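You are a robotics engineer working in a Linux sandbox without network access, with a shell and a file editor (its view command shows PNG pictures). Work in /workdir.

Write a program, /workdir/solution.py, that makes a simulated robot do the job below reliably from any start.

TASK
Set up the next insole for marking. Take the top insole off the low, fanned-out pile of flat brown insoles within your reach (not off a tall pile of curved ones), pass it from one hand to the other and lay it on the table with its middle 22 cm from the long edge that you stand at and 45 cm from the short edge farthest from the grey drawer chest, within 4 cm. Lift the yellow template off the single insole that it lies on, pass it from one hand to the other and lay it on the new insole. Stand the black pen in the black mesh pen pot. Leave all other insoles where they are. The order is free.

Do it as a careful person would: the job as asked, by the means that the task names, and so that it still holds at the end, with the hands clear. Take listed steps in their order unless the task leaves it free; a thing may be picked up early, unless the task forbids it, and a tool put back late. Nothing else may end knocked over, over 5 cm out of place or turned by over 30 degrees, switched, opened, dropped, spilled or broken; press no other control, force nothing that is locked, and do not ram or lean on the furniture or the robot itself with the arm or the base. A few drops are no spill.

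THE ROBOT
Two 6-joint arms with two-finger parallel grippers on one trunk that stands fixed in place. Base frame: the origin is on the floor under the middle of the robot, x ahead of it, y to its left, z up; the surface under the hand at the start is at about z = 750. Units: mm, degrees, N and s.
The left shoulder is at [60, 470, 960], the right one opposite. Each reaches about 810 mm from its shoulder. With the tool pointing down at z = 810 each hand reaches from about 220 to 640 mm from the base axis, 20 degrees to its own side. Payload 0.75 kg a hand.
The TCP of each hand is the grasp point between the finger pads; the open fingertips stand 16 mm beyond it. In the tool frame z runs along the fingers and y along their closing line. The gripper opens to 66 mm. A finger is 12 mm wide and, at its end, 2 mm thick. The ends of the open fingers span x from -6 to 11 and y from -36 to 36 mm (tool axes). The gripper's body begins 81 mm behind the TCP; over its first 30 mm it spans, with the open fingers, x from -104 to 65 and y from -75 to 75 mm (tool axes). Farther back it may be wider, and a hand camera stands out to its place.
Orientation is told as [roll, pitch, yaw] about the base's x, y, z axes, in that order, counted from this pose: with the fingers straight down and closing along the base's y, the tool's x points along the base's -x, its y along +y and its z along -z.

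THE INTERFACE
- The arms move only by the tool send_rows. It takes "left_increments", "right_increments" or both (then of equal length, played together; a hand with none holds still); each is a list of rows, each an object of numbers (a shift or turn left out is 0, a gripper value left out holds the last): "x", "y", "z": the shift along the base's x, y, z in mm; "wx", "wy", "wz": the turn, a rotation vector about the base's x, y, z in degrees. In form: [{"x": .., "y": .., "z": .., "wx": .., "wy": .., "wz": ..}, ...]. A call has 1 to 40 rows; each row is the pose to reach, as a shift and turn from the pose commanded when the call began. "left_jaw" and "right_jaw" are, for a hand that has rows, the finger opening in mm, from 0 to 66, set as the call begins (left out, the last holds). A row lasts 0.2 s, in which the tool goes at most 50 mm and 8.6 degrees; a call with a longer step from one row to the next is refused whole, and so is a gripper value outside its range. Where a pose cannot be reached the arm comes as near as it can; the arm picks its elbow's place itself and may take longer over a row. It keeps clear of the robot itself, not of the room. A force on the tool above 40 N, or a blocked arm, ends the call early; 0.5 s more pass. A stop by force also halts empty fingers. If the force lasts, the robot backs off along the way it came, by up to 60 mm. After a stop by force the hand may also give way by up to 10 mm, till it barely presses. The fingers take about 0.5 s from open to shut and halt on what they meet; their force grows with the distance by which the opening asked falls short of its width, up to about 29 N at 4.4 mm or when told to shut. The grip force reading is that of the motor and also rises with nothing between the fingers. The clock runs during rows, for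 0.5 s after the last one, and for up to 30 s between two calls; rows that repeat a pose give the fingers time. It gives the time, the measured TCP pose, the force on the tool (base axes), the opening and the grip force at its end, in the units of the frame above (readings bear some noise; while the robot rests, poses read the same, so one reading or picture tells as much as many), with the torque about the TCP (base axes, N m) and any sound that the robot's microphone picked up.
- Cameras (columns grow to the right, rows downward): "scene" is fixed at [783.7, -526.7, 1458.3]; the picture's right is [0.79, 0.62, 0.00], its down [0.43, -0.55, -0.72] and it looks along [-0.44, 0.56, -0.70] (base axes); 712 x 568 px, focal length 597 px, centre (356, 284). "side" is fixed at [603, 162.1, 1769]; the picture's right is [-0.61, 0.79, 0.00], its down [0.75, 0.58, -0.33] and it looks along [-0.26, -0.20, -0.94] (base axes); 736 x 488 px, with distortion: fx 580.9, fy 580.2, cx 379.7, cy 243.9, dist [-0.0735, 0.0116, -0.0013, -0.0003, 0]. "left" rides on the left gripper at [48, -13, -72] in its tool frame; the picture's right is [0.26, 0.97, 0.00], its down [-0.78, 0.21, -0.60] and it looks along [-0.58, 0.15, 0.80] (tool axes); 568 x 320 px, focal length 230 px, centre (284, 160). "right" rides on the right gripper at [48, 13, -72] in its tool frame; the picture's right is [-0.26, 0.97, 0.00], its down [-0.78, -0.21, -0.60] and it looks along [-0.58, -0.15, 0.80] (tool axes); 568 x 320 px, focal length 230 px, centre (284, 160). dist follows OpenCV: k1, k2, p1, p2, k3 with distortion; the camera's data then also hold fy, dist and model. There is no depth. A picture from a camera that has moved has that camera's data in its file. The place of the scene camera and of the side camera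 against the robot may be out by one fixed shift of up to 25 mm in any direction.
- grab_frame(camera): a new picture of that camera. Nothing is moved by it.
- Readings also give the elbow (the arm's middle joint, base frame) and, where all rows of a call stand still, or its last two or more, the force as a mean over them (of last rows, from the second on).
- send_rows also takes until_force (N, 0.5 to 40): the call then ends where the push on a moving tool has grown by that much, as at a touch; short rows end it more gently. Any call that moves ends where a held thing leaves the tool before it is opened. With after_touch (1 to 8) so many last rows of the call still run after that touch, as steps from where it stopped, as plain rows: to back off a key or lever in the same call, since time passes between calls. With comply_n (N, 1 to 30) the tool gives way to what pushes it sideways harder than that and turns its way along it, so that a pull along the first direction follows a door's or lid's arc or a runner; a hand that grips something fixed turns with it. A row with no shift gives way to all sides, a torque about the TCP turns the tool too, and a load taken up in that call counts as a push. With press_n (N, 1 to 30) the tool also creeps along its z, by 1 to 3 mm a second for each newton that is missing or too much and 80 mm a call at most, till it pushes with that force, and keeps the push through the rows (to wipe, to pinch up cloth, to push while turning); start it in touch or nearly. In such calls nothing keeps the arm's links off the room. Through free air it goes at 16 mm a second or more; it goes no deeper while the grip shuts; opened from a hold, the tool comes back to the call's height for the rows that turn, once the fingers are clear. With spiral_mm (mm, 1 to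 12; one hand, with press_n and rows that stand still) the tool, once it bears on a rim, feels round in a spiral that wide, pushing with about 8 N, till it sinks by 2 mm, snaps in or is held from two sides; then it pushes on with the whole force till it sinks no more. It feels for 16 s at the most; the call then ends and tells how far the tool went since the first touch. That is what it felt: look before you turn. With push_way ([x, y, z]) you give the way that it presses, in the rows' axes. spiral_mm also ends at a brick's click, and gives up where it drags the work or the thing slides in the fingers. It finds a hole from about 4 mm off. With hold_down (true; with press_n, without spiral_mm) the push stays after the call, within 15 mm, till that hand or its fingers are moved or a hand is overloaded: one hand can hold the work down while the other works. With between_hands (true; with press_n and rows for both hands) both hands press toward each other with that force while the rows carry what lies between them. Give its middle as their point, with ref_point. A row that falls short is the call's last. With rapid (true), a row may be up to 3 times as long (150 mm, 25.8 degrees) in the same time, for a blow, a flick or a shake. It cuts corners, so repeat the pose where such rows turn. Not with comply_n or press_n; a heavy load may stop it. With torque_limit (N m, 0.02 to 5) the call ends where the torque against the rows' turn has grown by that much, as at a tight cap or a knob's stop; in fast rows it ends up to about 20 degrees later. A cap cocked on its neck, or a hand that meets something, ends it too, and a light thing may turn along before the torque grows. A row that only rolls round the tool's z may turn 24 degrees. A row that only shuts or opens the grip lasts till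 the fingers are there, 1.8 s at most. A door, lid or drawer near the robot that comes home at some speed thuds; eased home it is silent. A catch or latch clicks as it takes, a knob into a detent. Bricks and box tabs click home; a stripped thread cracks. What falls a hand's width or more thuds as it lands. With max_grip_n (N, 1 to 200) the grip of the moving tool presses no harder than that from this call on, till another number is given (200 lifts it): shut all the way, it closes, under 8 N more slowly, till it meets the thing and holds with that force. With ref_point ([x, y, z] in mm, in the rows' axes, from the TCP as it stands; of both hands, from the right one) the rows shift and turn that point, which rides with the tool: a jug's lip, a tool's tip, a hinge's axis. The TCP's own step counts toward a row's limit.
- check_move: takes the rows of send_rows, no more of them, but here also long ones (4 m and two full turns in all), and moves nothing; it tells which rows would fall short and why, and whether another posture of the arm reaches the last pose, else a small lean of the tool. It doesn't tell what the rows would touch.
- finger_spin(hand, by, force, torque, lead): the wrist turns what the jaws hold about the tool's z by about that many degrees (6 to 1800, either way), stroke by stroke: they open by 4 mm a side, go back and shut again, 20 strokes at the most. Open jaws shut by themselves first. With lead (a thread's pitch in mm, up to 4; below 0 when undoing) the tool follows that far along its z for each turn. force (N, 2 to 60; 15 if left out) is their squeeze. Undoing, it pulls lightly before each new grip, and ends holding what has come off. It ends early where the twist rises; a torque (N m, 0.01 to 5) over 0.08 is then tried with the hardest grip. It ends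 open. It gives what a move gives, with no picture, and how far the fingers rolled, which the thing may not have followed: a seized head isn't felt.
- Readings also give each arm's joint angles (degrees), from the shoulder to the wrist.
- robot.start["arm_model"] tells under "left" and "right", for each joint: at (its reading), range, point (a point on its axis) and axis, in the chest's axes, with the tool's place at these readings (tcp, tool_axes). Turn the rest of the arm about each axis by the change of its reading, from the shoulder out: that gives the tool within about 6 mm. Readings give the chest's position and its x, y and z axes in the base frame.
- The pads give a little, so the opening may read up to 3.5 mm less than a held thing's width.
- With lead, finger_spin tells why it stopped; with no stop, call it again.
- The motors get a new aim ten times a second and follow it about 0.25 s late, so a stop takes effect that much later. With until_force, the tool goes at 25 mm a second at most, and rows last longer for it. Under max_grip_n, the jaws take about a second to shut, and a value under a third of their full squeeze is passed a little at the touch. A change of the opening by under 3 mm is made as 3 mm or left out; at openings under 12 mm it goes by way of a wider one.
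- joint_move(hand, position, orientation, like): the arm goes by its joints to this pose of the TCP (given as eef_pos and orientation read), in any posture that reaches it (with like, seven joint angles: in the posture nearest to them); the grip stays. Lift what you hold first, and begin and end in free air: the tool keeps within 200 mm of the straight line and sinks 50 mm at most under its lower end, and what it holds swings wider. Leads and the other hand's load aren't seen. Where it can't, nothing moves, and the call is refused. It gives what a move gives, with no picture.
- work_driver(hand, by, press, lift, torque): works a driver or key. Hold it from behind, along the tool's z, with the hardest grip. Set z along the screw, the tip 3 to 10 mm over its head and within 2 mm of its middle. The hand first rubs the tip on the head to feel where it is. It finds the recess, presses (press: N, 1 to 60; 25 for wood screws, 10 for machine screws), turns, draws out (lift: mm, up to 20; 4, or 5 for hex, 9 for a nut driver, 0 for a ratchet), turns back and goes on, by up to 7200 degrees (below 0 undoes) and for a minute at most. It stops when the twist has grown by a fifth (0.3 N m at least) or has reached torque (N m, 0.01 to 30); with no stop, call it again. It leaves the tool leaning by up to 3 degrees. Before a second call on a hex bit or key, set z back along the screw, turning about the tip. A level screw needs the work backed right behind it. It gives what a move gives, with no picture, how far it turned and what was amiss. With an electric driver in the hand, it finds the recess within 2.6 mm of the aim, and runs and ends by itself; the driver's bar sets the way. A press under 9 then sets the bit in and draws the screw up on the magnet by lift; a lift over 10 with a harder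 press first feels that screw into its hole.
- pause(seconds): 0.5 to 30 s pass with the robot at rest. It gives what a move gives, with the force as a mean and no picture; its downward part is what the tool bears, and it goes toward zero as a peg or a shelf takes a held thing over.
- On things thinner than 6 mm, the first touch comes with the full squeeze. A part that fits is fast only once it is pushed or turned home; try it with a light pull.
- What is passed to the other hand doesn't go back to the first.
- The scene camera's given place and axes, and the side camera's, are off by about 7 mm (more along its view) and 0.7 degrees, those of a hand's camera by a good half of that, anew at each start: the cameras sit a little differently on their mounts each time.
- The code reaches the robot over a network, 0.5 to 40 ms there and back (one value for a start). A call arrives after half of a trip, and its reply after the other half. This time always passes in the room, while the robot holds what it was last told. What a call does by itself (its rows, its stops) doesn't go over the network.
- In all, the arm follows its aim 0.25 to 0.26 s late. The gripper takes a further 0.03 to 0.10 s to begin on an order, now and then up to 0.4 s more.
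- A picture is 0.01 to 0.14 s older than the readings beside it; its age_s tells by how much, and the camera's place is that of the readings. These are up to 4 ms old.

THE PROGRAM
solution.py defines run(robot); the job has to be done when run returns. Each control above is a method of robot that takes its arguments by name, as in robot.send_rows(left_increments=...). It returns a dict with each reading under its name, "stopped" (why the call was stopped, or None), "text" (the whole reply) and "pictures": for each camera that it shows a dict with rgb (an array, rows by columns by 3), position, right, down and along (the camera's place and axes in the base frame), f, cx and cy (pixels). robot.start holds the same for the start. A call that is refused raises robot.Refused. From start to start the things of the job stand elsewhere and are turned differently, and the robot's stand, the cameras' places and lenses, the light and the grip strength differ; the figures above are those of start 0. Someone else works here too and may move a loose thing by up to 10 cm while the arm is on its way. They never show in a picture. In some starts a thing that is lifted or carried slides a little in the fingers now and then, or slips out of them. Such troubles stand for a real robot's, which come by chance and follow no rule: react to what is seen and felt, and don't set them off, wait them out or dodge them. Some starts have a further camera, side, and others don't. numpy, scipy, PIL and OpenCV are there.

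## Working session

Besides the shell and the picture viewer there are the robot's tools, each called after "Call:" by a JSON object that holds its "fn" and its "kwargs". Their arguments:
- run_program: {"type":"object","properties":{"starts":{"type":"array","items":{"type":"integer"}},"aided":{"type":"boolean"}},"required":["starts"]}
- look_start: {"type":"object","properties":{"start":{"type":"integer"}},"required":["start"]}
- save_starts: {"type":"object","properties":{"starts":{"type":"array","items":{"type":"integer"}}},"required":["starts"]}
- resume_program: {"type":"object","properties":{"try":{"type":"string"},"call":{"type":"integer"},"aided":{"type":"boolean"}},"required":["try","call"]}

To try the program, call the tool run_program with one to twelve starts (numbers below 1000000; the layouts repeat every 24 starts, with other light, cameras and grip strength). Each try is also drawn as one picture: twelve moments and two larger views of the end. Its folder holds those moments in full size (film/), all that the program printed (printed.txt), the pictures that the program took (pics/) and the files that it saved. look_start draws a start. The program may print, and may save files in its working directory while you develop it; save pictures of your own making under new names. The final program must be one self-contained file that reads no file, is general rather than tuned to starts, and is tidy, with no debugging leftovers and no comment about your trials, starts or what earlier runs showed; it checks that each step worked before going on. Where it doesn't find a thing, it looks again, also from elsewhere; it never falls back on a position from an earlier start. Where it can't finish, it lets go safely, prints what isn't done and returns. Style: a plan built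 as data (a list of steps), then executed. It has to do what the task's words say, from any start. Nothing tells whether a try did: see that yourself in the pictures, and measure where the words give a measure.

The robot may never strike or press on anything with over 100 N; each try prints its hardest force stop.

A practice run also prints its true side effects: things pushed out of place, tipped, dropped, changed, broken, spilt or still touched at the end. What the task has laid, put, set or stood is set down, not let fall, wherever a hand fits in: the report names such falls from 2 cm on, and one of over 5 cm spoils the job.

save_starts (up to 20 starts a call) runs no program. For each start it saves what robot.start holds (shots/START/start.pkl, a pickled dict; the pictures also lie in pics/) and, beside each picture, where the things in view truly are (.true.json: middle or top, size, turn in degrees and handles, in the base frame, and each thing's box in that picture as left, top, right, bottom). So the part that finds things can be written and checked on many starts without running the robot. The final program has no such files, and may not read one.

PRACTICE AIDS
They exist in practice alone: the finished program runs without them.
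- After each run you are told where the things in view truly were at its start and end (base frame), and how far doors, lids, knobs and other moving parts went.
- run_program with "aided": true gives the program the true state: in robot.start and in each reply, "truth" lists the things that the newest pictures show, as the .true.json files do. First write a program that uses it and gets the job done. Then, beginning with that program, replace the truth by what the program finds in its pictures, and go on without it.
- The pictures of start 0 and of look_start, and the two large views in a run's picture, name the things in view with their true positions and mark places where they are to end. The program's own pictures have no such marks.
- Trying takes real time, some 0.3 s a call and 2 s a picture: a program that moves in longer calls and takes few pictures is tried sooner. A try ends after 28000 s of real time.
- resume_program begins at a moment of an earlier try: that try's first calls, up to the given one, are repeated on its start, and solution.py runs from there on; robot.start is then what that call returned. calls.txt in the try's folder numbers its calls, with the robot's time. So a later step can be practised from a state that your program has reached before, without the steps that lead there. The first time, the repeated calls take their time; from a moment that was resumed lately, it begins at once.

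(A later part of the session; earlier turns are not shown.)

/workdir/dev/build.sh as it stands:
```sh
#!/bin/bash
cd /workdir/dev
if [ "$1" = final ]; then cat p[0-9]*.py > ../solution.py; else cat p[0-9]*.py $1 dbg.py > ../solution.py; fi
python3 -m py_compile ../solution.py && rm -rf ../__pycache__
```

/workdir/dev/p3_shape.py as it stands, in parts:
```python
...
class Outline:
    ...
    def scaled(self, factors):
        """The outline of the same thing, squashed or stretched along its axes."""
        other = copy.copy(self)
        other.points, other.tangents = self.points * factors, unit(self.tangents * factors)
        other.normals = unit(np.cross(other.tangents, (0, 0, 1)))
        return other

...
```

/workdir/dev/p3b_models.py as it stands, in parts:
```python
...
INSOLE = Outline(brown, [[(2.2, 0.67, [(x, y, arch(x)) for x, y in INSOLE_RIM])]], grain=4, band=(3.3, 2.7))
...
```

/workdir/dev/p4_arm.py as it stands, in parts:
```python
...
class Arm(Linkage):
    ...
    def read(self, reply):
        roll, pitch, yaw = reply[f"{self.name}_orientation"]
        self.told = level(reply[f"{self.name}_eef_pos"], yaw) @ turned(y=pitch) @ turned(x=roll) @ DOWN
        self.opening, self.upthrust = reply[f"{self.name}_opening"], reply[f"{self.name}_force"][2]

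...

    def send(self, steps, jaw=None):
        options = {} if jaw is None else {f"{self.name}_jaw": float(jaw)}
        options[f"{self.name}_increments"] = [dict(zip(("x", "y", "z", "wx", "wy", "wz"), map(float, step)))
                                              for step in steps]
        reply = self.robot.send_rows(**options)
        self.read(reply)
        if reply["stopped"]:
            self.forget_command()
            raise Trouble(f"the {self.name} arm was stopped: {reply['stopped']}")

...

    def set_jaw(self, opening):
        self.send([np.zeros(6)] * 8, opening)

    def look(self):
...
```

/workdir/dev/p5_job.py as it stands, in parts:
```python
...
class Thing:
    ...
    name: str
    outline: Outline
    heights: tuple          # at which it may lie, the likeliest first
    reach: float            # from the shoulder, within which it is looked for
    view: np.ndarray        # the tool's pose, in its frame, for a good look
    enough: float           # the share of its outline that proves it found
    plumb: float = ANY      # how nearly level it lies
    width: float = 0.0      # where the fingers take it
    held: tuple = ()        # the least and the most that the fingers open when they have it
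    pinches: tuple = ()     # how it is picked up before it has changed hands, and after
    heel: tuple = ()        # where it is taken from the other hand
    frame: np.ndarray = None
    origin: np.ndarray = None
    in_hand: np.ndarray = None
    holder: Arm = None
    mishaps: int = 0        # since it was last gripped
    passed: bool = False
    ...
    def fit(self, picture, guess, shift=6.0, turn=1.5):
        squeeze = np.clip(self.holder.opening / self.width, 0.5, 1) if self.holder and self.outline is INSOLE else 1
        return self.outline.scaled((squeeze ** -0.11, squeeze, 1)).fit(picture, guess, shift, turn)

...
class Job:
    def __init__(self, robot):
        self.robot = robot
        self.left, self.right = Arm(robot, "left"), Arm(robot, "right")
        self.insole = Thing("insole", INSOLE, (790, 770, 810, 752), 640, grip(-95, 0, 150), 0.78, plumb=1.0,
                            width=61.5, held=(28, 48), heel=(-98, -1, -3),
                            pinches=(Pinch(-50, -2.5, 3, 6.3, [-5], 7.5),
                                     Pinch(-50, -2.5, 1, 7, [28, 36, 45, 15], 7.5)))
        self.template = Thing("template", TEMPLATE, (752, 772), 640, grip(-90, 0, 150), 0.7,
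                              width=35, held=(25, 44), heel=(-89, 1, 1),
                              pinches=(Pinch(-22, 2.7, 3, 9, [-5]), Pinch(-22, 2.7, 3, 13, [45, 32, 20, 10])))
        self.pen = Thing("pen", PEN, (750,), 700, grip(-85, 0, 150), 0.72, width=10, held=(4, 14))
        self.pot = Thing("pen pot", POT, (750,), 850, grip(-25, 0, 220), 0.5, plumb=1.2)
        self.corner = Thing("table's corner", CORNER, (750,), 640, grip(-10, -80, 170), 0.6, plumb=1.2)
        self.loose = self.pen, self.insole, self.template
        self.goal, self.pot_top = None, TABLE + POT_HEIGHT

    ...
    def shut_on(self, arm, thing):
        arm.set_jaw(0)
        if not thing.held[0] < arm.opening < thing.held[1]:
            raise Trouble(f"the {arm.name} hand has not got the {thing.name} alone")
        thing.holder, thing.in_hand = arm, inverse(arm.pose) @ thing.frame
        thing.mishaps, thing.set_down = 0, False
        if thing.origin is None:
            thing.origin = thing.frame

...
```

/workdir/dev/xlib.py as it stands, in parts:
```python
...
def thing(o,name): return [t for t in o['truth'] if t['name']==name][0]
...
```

```bash
cd /workdir/dev && cat p3_shape.py p3b_models.py dbg.py
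```

```text
# ---------------------------------------------------------------- flat things, found by their outline

class Outline:
    """The rim of a thing in its own frame: its length along x, z up from the plane that it rests on.

    It has one or more parts, all of which must be seen. A part is a list of stretches, and a stretch is
    (rounding of the edge, half height of its wall, points counterclockwise)."""

    def __init__(self, colour, parts, grain, yaws=range(-180, 180, 6), band=None):
        self.colour, self.grain, self.yaws, self.band = colour, grain, yaws, band
        points, tangents, traits = [], [], []
        for part, stretches in enumerate(parts):
            for rounding, wall, corners in stretches:
                run = np.r_[0, np.cumsum(length(np.diff(corners, axis=0)))]
                curve = CubicSpline(run, corners, bc_type="periodic" if corners[0] == corners[-1] else "natural")
                at = np.linspace(2, run[-1] - 2, max(2, int(run[-1] / 4)))
                points.append(curve(at))
                tangents.append(unit(curve(at, 1)))
                traits += [(part, rounding, wall)] * len(at)
        self.points, self.tangents = np.vstack(points), np.vstack(tangents)
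        self.part, self.rounding, self.wall = np.array(traits).T
        self.normals = unit(np.cross(self.tangents, (0, 0, 1)))

    def scaled(self, factors):
        """The outline of the same thing, squashed or stretched along its axes."""
        other = copy.copy(self)
        other.points, other.tangents = self.points * factors, unit(self.tangents * factors)
        other.normals = unit(np.cross(other.tangents, (0, 0, 1)))
        return other

    def stencil(self, part, yaw):
        """A filter for maps of the table that answers where this part of the rim has the colour inside it."""
        half = int(length(self.points[:, :2]).max() / self.grain) + 4
        kernel = np.zeros((2 * half + 1,) * 2, np.float32)
        points, normals = self.points[self.part == part], self.normals[self.part == part]
        for offset, weight in ((-1.1, 1), (1.6, -1)):
            cells = apply(turned(z=yaw), points / self.grain + offset * normals)[:, :2].round().astype(int)
            np.add.at(kernel, tuple(cells.T + half), weight / len(points))
        return kernel

    def search(self, picture, middle, radius, count):
        """The likeliest poses of the thing, lying level within a radius of a point and at its height, with scores."""
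        extent = radius + length(self.points[:, :2]).max() + 10
        axes = [np.arange(max(middle[0] - extent, 100), middle[0] + extent, self.grain),
                np.arange(middle[1] - extent, middle[1] + extent, self.grain), [middle[2]]]
        ground = np.stack(np.meshgrid(*axes, indexing="ij"), -1)[:, :, 0]
        maps = {}
        for part in np.unique(self.part):
            pixels = picture.project(ground + (0, 0, self.points[self.part == part, 2].mean()))
            maps[part] = np.float32((self.colour(picture.sample(pixels)) - 0.5) * picture.shows(pixels))
        near, peaks, found = length(ground - middle) < radius, [], []
        for yaw in self.yaws:
            score = near * np.min([cv2.filter2D(layer, -1, self.stencil(part, yaw), borderType=cv2.BORDER_CONSTANT)
                                   for part, layer in maps.items()], 0)
            tops = (score > 0.12) & (score == cv2.dilate(score, np.ones((9, 9))))
            peaks += sorted(zip(score[tops], map(tuple, ground[tops]), [yaw] * tops.sum()))[-count:]
        for score, place, yaw in sorted(peaks, reverse=True):
            frame = level(place, yaw)
            if len(found) < count and all(length(difference(frame, other)) > 25 for other, _ in found):
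                found.append((frame, score))
        return found

    def silhouette(self, picture, frame):
        """The points of the rim that form its edge in the picture, their pixels, and the outward normals there."""
        eye = apply(inverse(frame), picture.eye)
        outward = unit(np.cross(self.tangents, eye - self.points))
        outward *= np.sign(eye[2] - self.points[:, 2:])
        rim = self.points + (outward - self.normals) * self.rounding[:, None]
        rim[:, 2] += self.wall * np.clip(8 * outward[:, 2], -1, 1)
        pixels = picture.project(apply(frame, rim))
        along = unit(picture.project(apply(frame, rim + self.tangents)) - pixels)
        normals = np.c_[along[:, 1], -along[:, 0]]
        side = ((picture.project(apply(frame, rim + outward)) - pixels) * normals).sum(1)
        return rim, pixels, normals * np.sign(side)[:, None]

    def measure(self, picture, frame, reach):
        """The rim's points, their normals in the picture, the gaps to the edges found, and how clear these are.

        Where the rim lies on something of its own colour, the light band along it stands in for its edge."""
        points, pixels, normals = self.silhouette(picture, frame)
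        gaps, clarity = find_edges(picture, pixels, normals, reach, self.colour)
        if self.band is not None and reach <= 3:
            band = self.points - self.normals * self.band[0] + (0, 0, self.band[1])
            middle, across, along = (picture.project(apply(frame, band + k)) for k in (0, self.normals, self.tangents))
            across, along = across - middle, along - middle
            offsets, light = find_ridges(picture, middle, across, along, reach)
            backed = self.colour(picture.sample(pixels[:, None] + 4 * normals[:, None]))[:, 0] > 0.5
            use = backed & (clarity < 0.3)
            points[use], clarity[use] = band[use], 0.6 * light[use]
            gaps[use] = (offsets * (across * normals).sum(1))[use]
        return points, normals, gaps, clarity

    def refined(self, picture, frame, guess, spread, reaches):
        """The pose that the edges lead to from a first one, and the share of the rim in view that bears it out."""
        for reach in reaches:
            points, normals, gaps, clarity = self.measure(picture, frame, reach)
            frame = adjusted(picture, frame, guess, spread, points, normals, gaps, clarity * trust(gaps, reach))
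        points, _, gaps, clarity = self.measure(picture, frame, 2)
        shown = picture.shows(picture.project(apply(frame, points))[None])
        borne_out = ramp(clarity, 0.05, 0.25) * ramp(np.abs(gaps), 1.8, 0.8)
        return frame, borne_out.sum() / max(shown.sum(), 0.4 * len(points))

    def fit(self, picture, guess, shift=6.0, turn=1.5):
        """The best pose near a guess that may be out by about this shift and turn, and how well it fits."""
        spread = np.r_[np.broadcast_to(shift, 3), np.broadcast_to(turn, 3)]
        fine = (4, 3, 3, 2, 2)
        rough, _ = self.refined(picture, guess, guess, spread, (30, 24, 18, 12, 8, 6))
        ray = unit(rough[:3, 3] - picture.eye)
        starts = [guess] + [shifted(*ray * k) @ rough for k in (0, -4, 4, -8, 8, -14, 14)]
        return max((self.refined(picture, start, guess, spread, fine) for start in starts),
                   key=lambda found: found[1] - 0.04 * length((found[0][:3, 3] - guess[:3, 3]) / spread[:3]))


INSOLE_RIM = [
    (127.0, 3.7), (122.4, 20.1), (109.2, 32.8), (90.5, 42.8), (66.5, 46.3), (41.4, 43.5), (21.6, 35.9), (3.8, 28.8),
    (-13.6, 25.2), (-31.0, 25.2), (-53.5, 27.9), (-76.0, 30.1), (-93.6, 29.5), (-111.0, 23.7), (-121.9, 12.2),
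    (-125.2, -0.1), (-123.2, -10.9), (-114.4, -23.3), (-98.4, -31.0), (-78.5, -33.3), (-56.0, -32.9), (-31.0, -33.0),
    (-8.6, -34.7), (11.4, -38.9), (31.4, -43.6), (54.0, -45.8), (77.0, -43.4), (97.6, -36.1), (113.4, -24.6),
    (122.7, -10.9), (127.0, 3.7)]


def arch(x):
    """The height of the middle of an insole's edge over the plane that it rests on."""
    return 3.0 + 5.0 * np.sin(np.pi * ramp(x, -127, 35)) ** 2


INSOLE = Outline(brown, [[(2.2, 0.67, [(x, y, arch(x)) for x, y in INSOLE_RIM])]], grain=4, band=(3.3, 2.7))
INSOLE_BAND = Outline(seam, [[(0, 0, [(x, y, arch(x) + 2.7) for x, y in INSOLE_RIM])]], grain=3,
                      yaws=range(-180, 180, 3))
TEMPLATE = Outline(yellow, [[
    (0.8, 0, [(59.7, -37.1, 9.5), (73.5, -37.1, 9.0), (90.0, -32.3, 9.4), (102.5, -25.4, 9.5), (111.8, -14.3, 9.5),
              (114.8, 1.4, 9.4), (110.0, 17.0, 9.1), (100.3, 27.6, 8.9), (91.4, 33.2, 8.2)]),
    (0.8, 0, [(91.1, 33.2, 9.1), (90.5, 43.2, 8.7)]),
    (1.0, 2.8, [(89.9, 44.7, 4.3), (71.0, 49.6, 2.9), (47.7, 50.6, 4.0)]),
    (0.8, 0, [(47.2, 48.9, 8.1), (47.3, 40.2, 8.4)]),
    (0.8, 0, [(46.6, 40.3, 8.3), (29.5, 35.6, 8.2), (10.1, 27.7, 8.8), (-9.4, 21.7, 9.6), (-26.8, 20.0, 10.2),
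              (-43.4, 20.5, 10.3)]),
    (0.8, 0, [(-44.0, 20.3, 11.4), (-44.5, 36.5, 11.0)]),
    (1.0, 2.8, [(-45.2, 37.6, 6.8), (-65.0, 37.2, 6.5)]),
    (0.8, 0, [(-65.1, 35.7, 10.3), (-64.9, 21.4, 10.8)]),
    (0.8, 0, [(-65.6, 21.5, 8.5), (-84.7, 21.7, 8.6), (-99.6, 20.2, 7.3), (-110.9, 12.2, 7.0), (-114.0, -1.2, 6.9),
              (-108.2, -13.4, 7.3), (-95.9, -18.8, 7.8), (-79.8, -18.9, 9.0)]),
    (0.8, 0, [(-79.8, -19.9, 8.8), (-79.2, -34.4, 9.4)]),
    (1.0, 2.4, [(-77.9, -35.6, 4.7), (-51.4, -33.9, 4.4)]),
    (0.8, 0, [(-52.6, -32.0, 10.2), (-52.9, -17.7, 10.0)]),
    (0.8, 0, [(-51.2, -16.9, 10.4), (-28.8, -14.7, 10.4), (-8.6, -15.3, 9.5), (6.7, -18.8, 9.0), (16.4, -23.0, 9.0)]),
    (0.8, 0, [(15.9, -24.2, 7.7), (17.2, -33.6, 8.5)]),
    (1.0, 2.8, [(18.8, -36.8, 3.9), (39.4, -44.9, 3.6), (60.4, -49.6, 3.7)]),
    (0.8, 0, [(59.4, -47.0, 8.7), (58.7, -37.5, 8.5)])]], grain=4)


def pen_side(side):
    """One side of the pen's dark cap, label, grip and cone, with the ends of the first two."""
    flanks = [(4.9, -75, 4.9, -64, 4.9), (4.5, -56, 4.5, -27, 4.5), (5.2, 22, 5.2, 56, 5.2), (2.5, 56, 5.0, 72, 1.0)]
    ends = [(-75, 4.9), (-56, 4.5), (22, 5.2)] if side > 0 else [(-64, 4.9), (-27, 4.5)]
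    return ([(rounding, 0, [(x1, side * y1, 5), (x0, side * y0, 5)][::side]) for rounding, x0, y0, x1, y1 in flanks]
            + [(0, 2, [(x, side * y, 5), (x, -side * y, 5)]) for x, y in ends])


def circle(radius, height, count=16):
    angles = 2 * np.pi / count * np.r_[:count, 0]
    return [(radius * np.cos(angle), radius * np.sin(angle), height) for angle in angles]


PEN = Outline(dark, [pen_side(1), pen_side(-1)], grain=2.5, yaws=range(-180, 180, 4))
POT = Outline(dark, [[(1.8, 1.3, circle(40.5, 95))], [(1.0, 1.0, circle(41, 2))]], grain=2, yaws=[0])
CORNER = Outline(tabletop, [[(0, 0, [(0, -50, 0), (0, -250, 0)])], [(0, 0, [(250, 0, 0), (50, 0, 0)])]],
                 grain=5, yaws=range(-30, 31, 3))
POT_RADIUS, POT_HEIGHT, PEN_LENGTH = 41.0, 98.0, 150.0


def pen_in_pot(picture, pot):
    """How clearly a picture shows both dark ends of a pen that leans in the pot, whichever way it leans."""
    feet = [(x, y, 4) for x in range(-36, 37, 4) for y in range(-36, 37, 4) if np.hypot(x, y) < 37]
    pairs = apply(pot, list(itertools.product(feet, circle(36, POT_HEIGHT, 60))))
    foot, axis = pairs[:, :1], unit(pairs[:, 1:] - pairs[:, :1])
    light = np.log(cv2.GaussianBlur(picture.rgb.mean(-1), (0, 0), 1) + 12)
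    rings = picture.project(apply(pot, [circle(40.5, 95), circle(40, 2)]))
    clear = cv2.polylines(picture.usable.copy(), rings.round().astype(np.int32), True, 0, 9)

    def darkness(marks):
        points = foot + axis * marks[:, None]
        aside = unit(np.cross(axis, points - picture.eye))
        left, middle, right = (picture.sample(picture.project(points + k * aside), light) for k in (-9, 0, 9))
        counts = picture.sample(picture.project(points), clear)
        return (np.clip(np.minimum(left, right) - middle, -0.2, 0.6) * counts).sum(1) / np.maximum(counts.sum(1), 6)

    front, back = np.arange(14, 52, 4), np.r_[104:130:3, 141:149:3]
    return max(np.minimum(darkness(front), darkness(back)).max(),
               np.minimum(darkness(PEN_LENGTH - front), darkness(PEN_LENGTH - back)).max())


# ---- development only
import pickle, time, sys
np.set_printoptions(precision=1, suppress=True, linewidth=220)
_LOG = open("log.txt", "w"); _FITS = []; _PICS = {}; _ST = {"n": 0, "t": 0, "truth": {}, "pic": 0}
def log(*a):
    print(f"[{_ST['n']} t={_ST['t']:.0f}]", *a, file=_LOG, flush=True)
def p6(T): return np.r_[T[:3, 3], turn_of(T)]
def t6(T): return np.r_[T[:3, 3], turn_of(T @ DOWN)]
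class Spy:
    def __init__(s, r):
        s.r, s.start, s.Refused = r, r.start, r.Refused; s.see(r.start)
    def see(s, o):
        _ST["t"] = o.get("t", _ST["t"])
        for t in o.get("truth", []) or []: _ST["truth"][t["name"]] = t
    def __getattr__(s, k):
        def f(**a):
            o = getattr(s.r, k)(**a); _ST["n"] += 1; s.see(o); _ST["last"] = o
            for key in o:
                if "reach" in key or "sound" in key or "slip" in key or (key == "stopped" and o[key]): log("!!", key, o[key])
            if o.get("stopped"): log("TEXT", o["text"][:300].replace("\n", " | "))
            if k == "grab_frame":
                _ST["pic"] += 1
                for c, p in o["pictures"].items(): p["num"] = _ST["n"]; p["cam"] = c; _PICS[_ST["n"]] = p
                if o.get("truth") and _ST.get("watch"):
                    now = " ".join("%s(%d,%d,%d y%d t%d)" % (t["name"].split()[-1][:3], *t["centre"], t.get("yaw", 0), t.get("tilt", 0)) for t in o["truth"] if t["name"] in _ST["watch"] and t["centre"][2] >= _ST.get("zmin", 0))
                    if now != _ST.get("was"): log("  truth", now)
                    _ST["was"] = now
            return o
        return f
_move = Arm.move; _MOVES = []
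def _m(self, target, *a, **k):
    d = length(difference(self.pose, target)[:3])
    try: _move(self, target, *a, **k)
    finally:
        log(self.name[0], f"move {d:.0f} ->", t6(target), "err", difference(target, self.pose), "F", _ST["last"].get(self.name + "_force"), "op", self.opening)
Arm.move = _m
_jaw = Arm.set_jaw
def _j(self, o, *a, **k):
    p = self.pose; r = _jaw(self, o, *a, **k); log(self.name[0], "jaw", o, "->", self.opening, _ST["last"].get(self.name + "_grasp_force"), "moved", difference(p, self.pose)); return r
Arm.set_jaw = _j
_pinit = Picture.__init__
def _pi(self, data): _pinit(self, data); self.num = data.get("num", 0); self.raw = data
Picture.__init__ = _pi
_fit = Outline.fit
def _f(self, picture, guess, *a, **k):
    T, q = _fit(self, picture, guess, *a, **k); name = {brown: "ins", yellow: "tpl", tabletop: "corner"}.get(self.colour) or ("pot" if self.grain == 2 else "pen")
    log("  fit", name, "pic", picture.num, p6(T), "d", difference(guess, T), f"q={q:.2f}")
    _FITS.append((name, picture.num, picture.raw, picture.pose.copy(), picture.usable, guess, T, q, self.points)); return T, q
Outline.fit = _f
def _wrap(name):
    f = getattr(Job, name)
    def g(self, *a, **k):
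        _ST["job"] = self
        if name not in ("track", "regard"): log("==", name, *[getattr(x, "name", "") for x in a])
        r = f(self, *a, **k)
        if name == "track": log("  rel", t6(r))
        if name == "regard": log("  tip %.1f" % r)
        if name == "check_pot": log("  pen placed", self.pen.placed)
        if name == "find" and a[1].frame is not None: log("  found", a[1].name, p6(a[1].frame), "cal %.2f" % a[0].mount_share)
        if name == "find_goal": log("  goal", p6(self.goal))
        return r
    setattr(Job, name, g)
for _n in "find track find_goal take_pen stand_pen check_pot take hand_over lay_insole lay_template let_go check_insole check_template recover put_aside regard".split(): _wrap(_n)
_tr = Arm.trim
def _t2(self, seen, true, spread):
    r = _tr(self, seen, true, spread)
    if min(spread) < 100: log("  trim", difference(seen, true), "left", difference(r, true), "skew", self.skew)
    return r
Arm.trim = _t2
_td = Arm.touch_down
def _t(self, *a, **k):
    z = self.told[2, 3]; _ST["fz"] = []; r = _td(self, *a, **k); log("touch_down", round(z - self.told[2, 3], 1), r, t6(self.pose), "steps", " ".join("%.1f/%.0f" % (z - a, b) for a, b in _ST["fz"])); return r
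_rd = Arm.read
def _r(self, reply): _rd(self, reply); _ST.setdefault("fz", []).append((self.told[2, 3], self.upthrust))
Arm.read = _r
Arm.touch_down = _t
_ti = Trouble.__init__
def _tt(self, *a): _ti(self, *a); log("TROUBLE", *a)
Trouble.__init__ = _tt
_pip = pen_in_pot
def pen_in_pot(picture, pot):
    v = _pip(picture, pot); log("  pen_in_pot pic", picture.num, "%.2f" % v); return v
_ST["watch"] = ("right insole", "pen", "pen pot", "left marking template")
_run = run
def run(robot):
    try: _run(Spy(robot))
    except Trouble as e: print("TROUBLE", e)
    finally: pickle.dump((_FITS, _MOVES, _PICS), open("fits.pkl", "wb")); print("calls", _ST["n"], "pics", _ST["pic"], "t", _ST["t"])
```

```bash
cd /workdir && ls; ls runs 2>/dev/null | head; cat dev/lg.sh; cat dev/sm.py; ls -d */ ; find . -maxdepth 2 -name "034*" 
```

```text
dev
pics
runs
shots
solution.py
start0
view
003_start6
004_start2
005_start1
005_start16
005_start19
005_start7
006_start2
007_start1
007_start2
008_start1
#!/bin/bash
# lg.sh RUN from to
awk -v a="$2" -v b="$3" '{n=substr($1,2)+0; if(n>=a && n<=b) print}' /workdir/runs/$1/log.txt | sed -E 's/ +/ /g; s/\[ /[/g; s/ \]/]/g; s/ t=[0-9]+\]/]/' | cut -c1-${4:-170}
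import sys,glob,re,numpy as np
for r in sorted(glob.glob('/workdir/runs/'+sys.argv[1]+'*')):
    L=open(r+'/log.txt').read().split('\n'); out=r.split('/')[-1]+':'; rel=''; ph=''
    for i,l in enumerate(L):
        t=re.sub(r' +',' ',l).replace('[ ','[').replace(' ]',']')
        if '== ' in t and 'find' not in t: ph=t.split('== ')[1]
        if '== put_aside' in t: out+=' ASIDE'
        if ' rel ' in t: rel=t.split('rel ')[1]
        if ' tip ' in t and abs(float(t.split('tip ')[1]))>5: out+=' TIP'+t.split('tip ')[1]
        if 'pen placed False' in t and 'take_pen' in ''.join(L[:i]): out+=' NOPEN'
        if 'jaw 0 ' in t: out+=f" {ph.replace('hand_over','ho').replace('take','tk').replace('insole','I').replace('template','T').strip()}({' '.join('%.0f'%float(v) for v in rel[1:].split()[:3])}|{t.split('-> ')[1].split()[0]})"
        if 'touch_down' in t and 'let_go' in ph: out+=' td%.0f'%float(t.split('touch_down ')[1].split()[0])
        if 'TROUBLE' in t or ('!!' in t and 'stopped' not in t): out+='\n     '+t[:150]+'\n    '
    print(out)
dev/
pics/
runs/
shots/
start0/
view/
./runs/034_start1222
./runs/034_start112
./runs/034_start124
```

```bash
cd /workdir/dev && grep -n "== take insole" -A45 ../runs/034_start1222/log.txt | sed -E 's/ +/ /g; s/\[ /[/g; s/ \]/]/g' | grep -v "fit ins" | cut -c1-190 | tail -40; grep -n "slipped" -B14 ../runs/034_start1222/log.txt | sed -E 's/ +/ /g; s/\[ /[/g; s/ \]/]/g' | cut -c1-190
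```

```text
92:[56 t=88] == take insole
93-[57 t=91] l move 94 -> [367. 252.8 864.6 7.6 5.7 1.3] err [-1.6 1.4 2.3 0.1 -0.3 0.1] F [-13.2, 8.9, 1.9] op 66.0
95-[58 t=91] rel [-50.4 -3.7 58.4 8.1 5. 0.4]
96-[59 t=93] l move 31 -> [365.8 252.4 835.6 7.1 5.4 1.3] err [2.5 -2.4 -1.9 -0.1 -0.2 0.2] F [2.8, -2.1, 5.6] op 66.0
98-[60 t=93] rel [-46.6 -8. 25.7 7.7 5.1 0.5]
99-[61 t=95] l move 9 -> [368.4 250.1 825.1 7. 5.3 1.5] err [-1.5 0.4 -0.4 -0. 0.1 -0.1] F [3.5, -2.5, 6.5] op 66.0
101-[62 t=95] rel [-47.5 -7.4 17. 7.8 5.3 0.4]
102-[63 t=96] l move 2 -> [368.7 252.4 824.8 6.9 5.3 1.4] err [-0.9 0.1 -0.8 0.1 0.2 0.2] F [3.2, -3.8, 4.5] op 66.0
104-[64 t=96] rel [-47.1 -5.5 16.4 7.7 5.4 0.5]
105-[65 t=98] l move 6 -> [367.9 252.5 817.9 6.9 5.4 1.5] err [-0.4 0.3 1.7 -0.1 -0. 0.1] F [2.5, -2.4, 6.1] op 66.0
107-[66 t=98] rel [-47.1 -4.9 11.9 7.5 5.4 0.6]
108-[67 t=99] l move 3 -> [369.7 255.3 819.7 6.8 5.3 1.6] err [-0.8 0.1 -1. 0. 0.2 0.] F [1.1, -2.4, 5.6] op 66.0
110-[68 t=99] rel [-45.8 -2.5 11.5 7.4 5.6 0.7]
111-[69 t=101] l move 3 -> [369.2 255.5 815.7 6.8 5.5 1.6] err [-0.6 0.2 2. -0.1 -0. 0.] F [2.7, -4.0, 6.9] op 66.0
112-[74 t=107] touch_down 12.5 False [369.3 255.1 806.3 6.6 5.4 1.6] steps 1.0/7 6.1/6 9.0/6 10.5/6 12.5/7 12.5/-4
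113-[75 t=107] truth ins(410,260,795 y0 t0) tem(315,125,759 y-5 t3) pen(545,-239,815 y-17 t55) pot(538,-237,799 y-44 t0)
115-[75 t=107] rel [-45. -2.1 -0.2 7.2 5.5 0.6]
116-[76 t=109] l jaw 0 -> 41.5 28.0 moved [-0.3 -1.4 1. -0. -0.1 -0.3]
117-[77 t=112] l move 55 -> [369.4 254. 862.6 6.7 5.3 1.3] err [0.2 1.3 -1.4 -0.1 0.1 0.1] F [-2.0, 0.6, -10.5] op 40.1
118-[77 t=112] == hand_over insole
119-[78 t=113] l move 0 -> [369.5 255.3 861.2 6.5 5.4 1.4] err [0.3 -0.5 0.5 -0.1 -0.1 0.] F [-0.6, 0.5, -9.0] op 40.1
120-[79 t=116] !! stopped stopped in row 9 (left hand): the held thing left the tool; the commanded pose is now the measured one
121-[79 t=116] TEXT t: 115.7 | left_eef_pos: [378.2, 61.6, 851.6] | left_orientation: [9.2, 7.0, 8.5] | left_force: [13.8, -18.2, 1.0] | left_torque: [0.28, 0.27, 0.05] | left_opening: 0.0 |
122-[79 t=116] TROUBLE the left arm was stopped: stopped in row 9 (left hand): the held thing left the tool; the commanded pose is now the measured one
123-[79 t=116] l move 197 -> [382.2 58.3 861.3 6.7 6.1 10.3] err [-2.5 1.9 -9.9 1.5 0.2 -0.4] F [13.8, -18.2, 1.0] op 0.0
124-[79 t=116] == recover
125-[80 t=118] r jaw None -> 45.2 0.1 moved [-2.6 -1.1 0.6 0.1 0. -0.3]
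126-[81 t=120] r jaw 66 -> 66.0 0.0 moved [-0. -0.1 -0.1 -0. -0. -0.]
127-[82 t=122] l jaw None -> 0.0 25.3 moved [-0.1 0.7 -0.5 0.1 0. -0.]
128-[83 t=125] l jaw 66 -> 66.0 0.0 moved [0. -0.1 0.1 -0. -0. 0.]
129-[84 t=128] l move 50 -> [385.6 54. 900.2 8.3 6.1 9.9] err [1.1 -1.3 0.6 0. -0. 0.] F [-21.5, 27.1, -5.1] op 66.0
130-[85 t=129] l move 60 -> [386.7 52.7 960.7 8.3 6.1 9.9] err [4.5 -3.5 0.6 -0. 0. 0.] F [-14.3, 18.0, -4.0] op 66.0
131-[86 t=133] l move 360 -> [320.8 400.1 1000. -0. -0. -15.] err [-1.9 0.6 1.7 -0.3 0.1 0.1] F [14.6, -5.3, 2.4] op 66.0
132-[86 t=133] == find_goal
133-[86 t=133] goal [478.2 -49.5 750. 0. 0. 1.1]
134-[86 t=133] == check_insole
135-[86 t=133] == find left insole
136-[87 t=136] l move 353 -> [328.2 58.2 916. 0. -0. 9.6] err [-0.9 1.9 -17. 1.6 1. -0.5] F [-11.7, 18.7, -2.0] op 66.0
137-[88 t=136] truth ins(417,154,765 y17 t173) tem(315,124,760 y-5 t3) pen(545,-239,815 y-17 t55) pot(538,-237,799 y-44 t0)
```

```bash
cd /workdir/runs && ls -d 012* 013* 015*; ls 012* | head -30; grep -n "max_grip" 012*/*.py 013*/*.py 015*/*.py 2>/dev/null | head; for r in 012* 013* 015*; do echo $r; grep "jaw 0" $r/log.txt | cut -c1-100; done
```

```text
012_start2
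012_start22
013_start2
013_start22
015_start16
015_start2
015_start7
012_start2:
calls.txt
film
film.png
fits.pkl
log.txt
pics
printed.txt
solution.py

012_start22:
calls.txt
film
film.png
fits.pkl
log.txt
pics
printed.txt
solution.py
012_start2/solution.py:458:        self.send([np.zeros(6)] * 8, opening, max_grip_n=force)
012_start22/solution.py:458:        self.send([np.zeros(6)] * 8, opening, max_grip_n=force)
013_start2/solution.py:468:        self.send([np.zeros(6)] * 8, opening, max_grip_n=force)
013_start22/solution.py:468:        self.send([np.zeros(6)] * 8, opening, max_grip_n=force)
015_start16/solution.py:468:        self.send([np.zeros(6)] * 8, opening, max_grip_n=force)
015_start2/solution.py:468:        self.send([np.zeros(6)] * 8, opening, max_grip_n=force)
015_start7/solution.py:468:        self.send([np.zeros(6)] * 8, opening, max_grip_n=force)
012_start2
[12 t=15] l jaw 0 -> 40.9 27.8 moved [ 0.9  0.1 -0.7 -0.4 -0.2 -0. ]
012_start22
[12 t=16] l jaw 0 -> 0.0 22.7 moved [ 0.9 -3.4 -1.  -0.3 -0.2 -0.6]
013_start2
[18 t=22] l jaw 0 -> 41.1 26.6 moved [-0.7 -1.3 -0.  -0.3 -0.   0.2]
[40 t=46] r jaw 0 -> 36.0 30.2 moved [ 3.   0.3  0.9  0.5 -0.2 -0.3]
013_start22
[18 t=21] l jaw 0 -> 43.5 23.4 moved [-0.7 -0.6  0.5 -0.1  0.1 -0.2]
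015_start16
[19 t=24] r jaw 0 -> 8.1 33.3 moved [ 0.4  0.8  0.4  0.1 -0.2 -0.1]
015_start2
[19 t=24] r jaw 0 -> 8.1 32.9 moved [ 0.2  1.   1.1  0.1 -0.2  0. ]
015_start7
[19 t=25] r jaw 0 -> 8.1 33.4 moved [ 1.3  1.1  0.2  0.5 -0.5 -0.1]
```

```bash
cd /workdir/runs && for r in $(ls -d 0[2-3]*); do if [ -f $r/log.txt ]; then grep -n "left the tool\|slipped out" $r/log.txt | grep -v "TEXT\|!!" | while IFS=: read n rest; do ph=$(head -n $n $r/log.txt | grep "== " | grep -v "find\|recover" | tail -1 | cut -d= -f4-); jw=$(head -n $n $r/log.txt | grep "jaw 0" | tail -1 | cut -c1-45); echo "$r |$ph | $jw | $(echo $rest | cut -c1-80)"; done; else grep -H "left the tool\|slipped" $r/printed.txt | cut -c1-170; fi; done
```

```text
020_start17 | let_go insole  | [75 t=112] l jaw 0 -> 40.0 28.5 moved [ 0.7 - | [156 t=256] TROUBLE the insole has slipped out
020_start20 | take template | [129 t=187] l jaw 0 -> 34.6 32.9 moved [ 0.9  | [130 t=189] TROUBLE the left arm was stopped: stopped in row 7 (left hand): the 
024_start2 | take insole | [283 t=410] r jaw 0 -> 0.0 25.7 moved [-0.5 - | [315 t=453] TROUBLE the right arm was stopped: stopped in row 4 (right hand): th
024_start4 | take insole | [97 t=151] r jaw 0 -> 0.0 23.6 moved [-0.8 -0 | [127 t=194] TROUBLE the right arm was stopped: stopped in row 4 (right hand): th
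024_start5 | take insole | [306 t=451] r jaw 0 -> 0.0 17.5 moved [-1.1   | [340 t=495] TROUBLE the right arm was stopped: stopped in row 4 (right hand): th
024_start8 | take template | [140 t=201] l jaw 0 -> 35.0 32.9 moved [ 1.1  | [141 t=204] TROUBLE the left arm was stopped: stopped in row 6 (left hand): the 
026_start1 | take template | [227 t=338] r jaw 0 -> 34.4 33.1 moved [-0.8  | [228 t=341] TROUBLE the right arm was stopped: stopped in row 8 (right hand): th
026_start1 | lay_template | [312 t=469] r jaw 0 -> 34.7 32.9 moved [-1.   | [315 t=474] TROUBLE the right arm was stopped: stopped in row 5 (right hand): th
026_start10 | take template | [173 t=261] l jaw 0 -> 34.3 22.7 moved [ 0.5  | [174 t=263] TROUBLE the left arm was stopped: stopped in row 7 (left hand): the 
026_start11 | put_aside template | [277 t=437] r jaw 0 -> 34.5 33.0 moved [ 0.3  | [290 t=459] TROUBLE the right arm was stopped: stopped in row 5 (right hand): th
026_start2 | put_aside template | [190 t=278] r jaw 0 -> 34.1 33.2 moved [ 0.4  | [192 t=282] TROUBLE the right arm was stopped: stopped in row 6 (right hand): th
027_start2 | take template | [185 t=268] r jaw 0 -> 34.4 33.0 moved [ 0.4  | [186 t=271] TROUBLE the right arm was stopped: stopped in row 8 (right hand): th
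028_start14 | hand_over insole | [71 t=104] l jaw 0 -> 44.4 18.0 moved [ 0.9 - | [74 t=110] TROUBLE the left arm was stopped: stopped in row 9 (left hand): the h
030_start113 | hand_over insole | [75 t=108] l jaw 0 -> 42.3 23.5 moved [ 0.4 - | [82 t=120] TROUBLE the left arm was stopped: stopped in row 1 (left hand): the h
030_start114 | take template | [130 t=194] l jaw 0 -> 34.1 33.2 moved [ 0.9  | [131 t=197] TROUBLE the left arm was stopped: stopped in row 9 (left hand): the 
033_start4 | hand_over insole | [82 t=116] r jaw 0 -> 36.9 29.4 moved [-0.2   | [83 t=118] TROUBLE the left arm was stopped: stopped in row 1 (right hand): the 
034_start1222 | hand_over insole | [76 t=109] l jaw 0 -> 41.5 28.0 moved [-0.3 - | [79 t=116] TROUBLE the left arm was stopped: stopped in row 9 (left hand): the h
```

```bash
cd /workdir/dev && mkdir -p keep034 && cp p[0-9]*.py keep034/ && python3 - <<'E'
import re
s=open('p4_arm.py').read()
s=s.replace('''    def send(self, steps, jaw=None):
        options = {} if jaw is None else {f"{self.name}_jaw": float(jaw)}
''','''    def send(self, steps, jaw=None, **options):
        if jaw is not None:
            options[f"{self.name}_jaw"] = float(jaw)
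''')
s=s.replace('''    def set_jaw(self, opening):
        self.send([np.zeros(6)] * 8, opening)
''','''    def set_jaw(self, opening, **options):
        self.send([np.zeros(6)] * 8, opening, **options)
''')
open('p4_arm.py','w').write(s)
s=open('p5_job.py').read()
s=s.replace('''    held: tuple = ()        # the least''','''    squeeze: float = 200    # the most that they may press it with
    held: tuple = ()        # the least''')
s=s.replace("width=61.5, held=(28, 48),","width=61.5, squeeze=12, held=(28, 57),")
s=s.replace("        arm.set_jaw(0)\n","        arm.set_jaw(0, max_grip_n=thing.squeeze)\n")
s=s.replace('''        squeeze = np.clip(self.holder.opening / self.width, 0.5, 1) if self.holder and self.outline is INSOLE else 1
        return self.outline.scaled((squeeze ** -0.11, squeeze, 1))''','''        squash = np.clip(self.holder.opening / self.width, 0.5, 1) if self.holder and self.outline is INSOLE else 1
        return self.outline.scaled((squash ** -0.11, squash, 1))''')
open('p5_job.py','w').write(s)
E
diff keep034/p5_job.py p5_job.py; ./build.sh ""; grep -n "== hand_over insole" -A32 ../runs/030_start113/log.txt | sed -E 's/ +/ /g; s/\[ /[/g; s/ \]/]/g' | cut -c1-170 | head -30
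```

```text
55a56
>     squeeze: float = 200    # the most that they may press it with
69,70c70,71
<         squeeze = np.clip(self.holder.opening / self.width, 0.5, 1) if self.holder and self.outline is INSOLE else 1
<         return self.outline.scaled((squeeze ** -0.11, squeeze, 1)).fit(picture, guess, shift, turn)
---
>         squash = np.clip(self.holder.opening / self.width, 0.5, 1) if self.holder and self.outline is INSOLE else 1
>         return self.outline.scaled((squash ** -0.11, squash, 1)).fit(picture, guess, shift, turn)
95c96
<                             width=61.5, held=(28, 48), heel=(-98, -1, -3),
---
>                             width=61.5, squeeze=12, held=(28, 57), heel=(-98, -1, -3),
253c254
<         arm.set_jaw(0)
---
>         arm.set_jaw(0, max_grip_n=thing.squeeze)
113:[76 t=111] == hand_over insole
114-[77 t=112] l move 0 -> [470.2 306.4 860.8 7.6 6. 0.7] err [0.3 -0.2 0.6 -0.1 -0.1 0.] F [0.8, 0.0, -8.9] op 40.6
115-[78 t=116] l move 247 -> [393.6 72. 860.3 7. 6.7 20.3] err [-0.2 1.8 -5.9 1.5 -0.4 -0.1] F [-14.0, 17.5, -0.7] op 39.4
116-[79 t=117] l move 26 -> [393.6 72. 828.4 7. 6.7 20.3] err [1.2 -1.1 5. 0.3 -0.3 0.] F [3.4, -5.8, 6.2] op 39.3
117-[80 t=118] l move 5 -> [393.6 72. 828.4 7. 6.7 20.3] err [-0.3 0.5 -0.8 0.2 0.1 0.1] F [0.1, -1.6, 4.8] op 38.9
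118-[81 t=118] fit ins pic 81 [431. 91.3 812.3 -1.1 2.1 23.6] d [1.7 1.5 0.1 -1.6 1.8 3.5] q=0.26
119-[81 t=118] fit ins pic 81 [426.2 91.4 802.1 -0.9 10.1 24.8] d [-1.7 1.3 -4.7 -0.3 3.2 3.8] q=0.34
120-[81 t=118] fit ins pic 81 [422.1 89.9 797.5 -8.5 14.6 26.2] d [-3.8 -0.3 -4. -5.7 -0.2 5.] q=0.58
121-[81 t=118] fit ins pic 81 [421.7 89.4 798.3 -7.9 15. 26.] d [-1.1 -0.6 2.4 -2.2 -7.1 3.9] q=0.54
122-[81 t=118] fit ins pic 81 [429.1 89.1 815.8 1.4 -6.5 19.] d [-1. -0.2 -1.9 -0.1 0.3 -0.] q=0.14
123-[81 t=118] tip 16.4
124-[82 t=120] !! stopped stopped in row 1 (left hand): the held thing left the tool; the commanded pose is now the measured one
125-[82 t=120] TEXT t: 120.2 | left_eef_pos: [391.7, 75.4, 823.4] | left_orientation: [9.6, 4.8, 18.4] | left_force: [5.6, -6.1, 0.4] | left_torque: [0.3, 0.16, -0.04] | 
126-[82 t=120] TROUBLE the left arm was stopped: stopped in row 1 (left hand): the held thing left the tool; the commanded pose is now the measured one
127-[82 t=120] l move 42 -> [395.9 72.8 785.5 5.7 14.1 19.7] err [-2.8 0.6 38.1 2.5 -6.8 -0.] F [5.6, -6.1, 0.4] op 0.0
128-[82 t=120] == recover
129-[83 t=122] r jaw None -> 45.2 0.1 moved [-2.7 -1.4 0.8 0.1 0. -0.2]
130-[84 t=125] r jaw 66 -> 66.0 0.0 moved [-0.1 0. -0.1 -0. -0. -0.]
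131-[85 t=127] l jaw None -> 0.0 22.6 moved [-0.1 0.3 -0.4 0.1 0. -0.]
132-[86 t=130] l jaw 66 -> 66.0 0.1 moved [0. 0.3 -0.2 -0. 0.1 0.1]
133-[87 t=132] l move 50 -> [400.1 69.1 872.2 7. 7.1 20.4] err [-0.7 -1. -4.2 0.4 0.2 -0.2] F [-3.3, 3.4, -8.3] op 66.0
134-[88 t=134] l move 60 -> [399.4 68. 928. 7.5 7.2 20.2] err [1.9 -1.6 1.6 -0.1 -0. -0.3] F [-4.4, 5.1, -9.5] op 66.0
135-[89 t=137] l move 350 -> [320.8 400.1 1000. -0. -0. -15.] err [1.1 -2.3 13.8 -1.9 0.2 0.4] F [13.7, -5.1, 2.2] op 66.0
136-[89 t=137] == find_goal
137-[89 t=137] goal [569.9 -0.5 750. 0. 0. 0.2]
138-[89 t=137] == check_insole
139-[89 t=137] == find left insole
140-[90 t=141] l move 352 -> [344.1 60.2 916. 0. -0. 20.] err [-3.1 2. -12.7 1.7 0.7 -0.3] F [-12.4, 19.7, -3.0] op 66.0
141-[91 t=141] fit ins pic 91 [425.5 87. 755.7 4.5 -0.1 25.7] d [-3.7 -4.1 5.7 4.4 0.7 5.7] q=0.96
142-[91 t=141] fit ins pic 91 [425.5 87. 755.7 4.5 -0.1 25.7] d [-6.5 -3. 3.7 4.4 0.9 1.7] q=0.96
```

Call:
{"fn": "run_program", "kwargs": {"starts": [1222,113,14,4], "aided": true}}

```text
start 1222: the program ran to its end; ended at 251 s after 170 calls; force stops 0; side effects: none; picture: runs/035_start1222/film.png
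truly, at the start (base frame, mm): right insole middle [410.0, 261.0, 796.0], turned 0.0 degrees; table marking spot top [500.0, -20.0, 750.0], turned -90.0 degrees; left marking template middle [315.0, 125.0, 759.0], turned -5.0 degrees; pen middle [324.0, -92.0, 755.0], turned -63.0 degrees; pen pot middle [538.0, -237.0, 799.0], turned -45.0 degrees; left insole middle [351.0, 147.0, 755.0], turned -3.0 degrees; left insole middle [410.0, 264.0, 790.0], turned 0.0 degrees; left insole middle [410.0, 269.0, 784.0], turned 0.0 degrees; left insole middle [410.0, 276.0, 778.0], turned 0.0 degrees; left insole middle [410.0, 283.0, 773.0], turned 0.0 degrees; left insole middle [410.0, 290.0, 767.0], turned 0.0 degrees; left insole middle [410.0, 297.0, 761.0], turned 0.0 degrees; left insole middle [410.0, 304.0, 756.0], turned 0.0 degrees; wedge insole middle [687.0, 12.0, 812.0], turned -102.0 degrees; wedge insole middle [700.0, 9.0, 835.0], turned -103.0 degrees; wedge insole middle [694.0, 14.0, 820.0], turned -101.0 degrees
truly, at the end (base frame, mm): right insole middle [472.0, -51.0, 756.0], turned 9.0 degrees; table marking spot top [500.0, -20.0, 750.0], turned -90.0 degrees; left marking template middle [478.0, -47.0, 761.0], turned 9.0 degrees; pen middle [546.0, -237.0, 816.0], turned 3.0 degrees; pen pot middle [538.0, -237.0, 799.0], turned -44.0 degrees; left insole middle [351.0, 140.0, 755.0], turned -1.0 degrees; left insole middle [410.0, 263.0, 790.0], turned 0.0 degrees; left insole middle [410.0, 269.0, 784.0], turned 0.0 degrees; left insole middle [410.0, 276.0, 779.0], turned 0.0 degrees; left insole middle [410.0, 283.0, 773.0], turned 0.0 degrees; left insole middle [410.0, 290.0, 767.0], turned 0.0 degrees; left insole middle [410.0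, 297.0, 761.0], turned 0.0 degrees; left insole middle [410.0, 304.0, 756.0], turned 0.0 degrees; wedge insole middle [676.0, 18.0, 790.0], turned -100.0 degrees; wedge insole middle [687.0, 12.0, 812.0], turned -102.0 degrees; wedge insole middle [683.0, 19.0, 797.0], turned -101.0 degrees
All done.
calls 170 pics 57 t 249.9

start 113: the program ran to its end; ended at 248 s after 168 calls; force stops 0; side effects: none; picture: runs/035_start113/film.png
truly, at the start (base frame, mm): right insole middle [510.0, 311.0, 796.0], turned 0.0 degrees; table marking spot top [600.0, 30.0, 750.0], turned -90.0 degrees; left marking template middle [415.0, 175.0, 759.0], turned -5.0 degrees; pen middle [424.0, -42.0, 755.0], turned -63.0 degrees; pen pot middle [604.0, -214.0, 799.0], turned 108.0 degrees; left insole middle [451.0, 197.0, 755.0], turned -3.0 degrees; left insole middle [510.0, 314.0, 790.0], turned 0.0 degrees; left insole middle [510.0, 319.0, 784.0], turned 0.0 degrees; left insole middle [510.0, 326.0, 778.0], turned 0.0 degrees; left insole middle [510.0, 333.0, 773.0], turned 0.0 degrees; left insole middle [510.0, 340.0, 767.0], turned 0.0 degrees; left insole middle [510.0, 347.0, 761.0], turned 0.0 degrees; left insole middle [510.0, 354.0, 756.0], turned 0.0 degrees
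truly, at the end (base frame, mm): right insole middle [571.0, 8.0, 756.0], turned 6.0 degrees; table marking spot top [600.0, 30.0, 750.0], turned -90.0 degrees; left marking template middle [576.0, 10.0, 761.0], turned 7.0 degrees; pen middle [612.0, -220.0, 816.0], turned 0.0 degrees; pen pot middle [604.0, -214.0, 799.0], turned 108.0 degrees; left insole middle [451.0, 192.0, 755.0], turned -1.0 degrees; left insole middle [510.0, 313.0, 790.0], turned 0.0 degrees; left insole middle [510.0, 319.0, 784.0], turned 0.0 degrees; left insole middle [510.0, 326.0, 779.0], turned 0.0 degrees; left insole middle [510.0, 333.0, 773.0], turned 0.0 degrees; left insole middle [510.0, 340.0, 767.0], turned 0.0 degrees; left insole middle [510.0, 347.0, 761.0], turned 0.0 degrees; left insole middle [510.0, 354.0, 756.0], turned 0.0 degrees; paper slip middle [775.0, -60.0, 751.0], its own corners [[738.0, -35.0, 750.0], [738.0, -85.0, 750.0], [812.0, -85.0, 750.0], [812.0, -35.0, 750.0]], 100% lying open; wedge insole middle [776.0, 68.0, 790.0], turned -100.0 degrees; wedge insole middle [787.0, 62.0, 812.0], turned -102.0 degrees
All done.
calls 168 pics 56 t 246.8

start 14: the program ran to its end; ended at 247 s after 164 calls; force stops 0; side effects: none; picture: runs/035_start14/film.png
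truly, at the start (base frame, mm): right insole middle [560.0, 261.0, 796.0], turned 0.0 degrees; table marking spot top [650.0, -20.0, 750.0], turned -90.0 degrees; left marking template middle [465.0, 125.0, 759.0], turned -5.0 degrees; pen middle [474.0, -92.0, 755.0], turned -63.0 degrees; pen pot middle [597.0, -224.0, 799.0], turned -122.0 degrees
truly, at the end (base frame, mm): right insole middle [611.0, -45.0, 756.0], turned 10.0 degrees; table marking spot top [650.0, -20.0, 750.0], turned -90.0 degrees; left marking template middle [614.0, -42.0, 760.0], turned 10.0 degrees; pen middle [605.0, -225.0, 815.0], turned -1.0 degrees; pen pot middle [597.0, -224.0, 799.0], turned -122.0 degrees; left insole middle [501.0, 141.0, 755.0], turned -1.0 degrees; left insole middle [560.0, 265.0, 790.0], turned 0.0 degrees; left insole middle [560.0, 269.0, 784.0], turned 0.0 degrees; left insole middle [560.0, 276.0, 779.0], turned 0.0 degrees; left insole middle [560.0, 283.0, 773.0], turned 0.0 degrees; left insole middle [560.0, 290.0, 767.0], turned 0.0 degrees; left insole middle [560.0, 297.0, 761.0], turned 0.0 degrees; wedge insole middle [826.0, 18.0, 790.0], turned -100.0 degrees; left insole middle [560.0, 304.0, 756.0], turned 0.0 degrees; wedge insole middle [837.0, 12.0, 812.0], turned -102.0 degrees; paper slip middle [825.0, -110.0, 751.0], its own corners [[788.0, -85.0, 750.0], [788.0, -135.0, 750.0], [862.0, -135.0, 750.0], [862.0, -85.0, 750.0]], 100% lying open
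All done.
calls 164 pics 54 t 246.6

start 4: the program ran to its end; ended at 249 s after 168 calls; force stops 0; side effects: none; picture: runs/035_start4/film.png
truly, at the start (base frame, mm): right insole middle [510.0, 311.0, 796.0], turned 0.0 degrees; table marking spot top [600.0, 30.0, 750.0], turned -90.0 degrees; left marking template middle [415.0, 175.0, 759.0], turned -5.0 degrees; pen middle [424.0, -42.0, 755.0], turned -63.0 degrees; pen pot middle [622.0, -220.0, 799.0], turned 66.0 degrees
truly, at the end (base frame, mm): right insole middle [570.0, -2.0, 756.0], turned 10.0 degrees; table marking spot top [600.0, 30.0, 750.0], turned -90.0 degrees; left marking template middle [575.0, 1.0, 760.0], turned 10.0 degrees; pen middle [644.0, -222.0, 824.0], turned -11.0 degrees; pen pot middle [622.0, -220.0, 799.0], turned 66.0 degrees; left insole middle [450.0, 194.0, 755.0], turned -2.0 degrees; left insole middle [510.0, 314.0, 790.0], turned 0.0 degrees; left insole middle [510.0, 319.0, 784.0], turned 0.0 degrees; left insole middle [510.0, 326.0, 779.0], turned 0.0 degrees; left insole middle [510.0, 333.0, 773.0], turned 0.0 degrees; left insole middle [510.0, 340.0, 767.0], turned 0.0 degrees; left insole middle [510.0, 347.0, 761.0], turned 0.0 degrees; left insole middle [510.0, 354.0, 756.0], turned 0.0 degrees; paper slip middle [775.0, -60.0, 751.0], its own corners [[738.0, -35.0, 750.0], [738.0, -85.0, 750.0], [812.0, -85.0, 750.0], [812.0, -35.0, 750.0]], 100% lying open; wedge insole middle [776.0, 68.0, 790.0], turned -100.0 degrees; wedge insole middle [787.0, 62.0, 812.0], turned -102.0 degrees
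All done.
calls 168 pics 55 t 247.8
```

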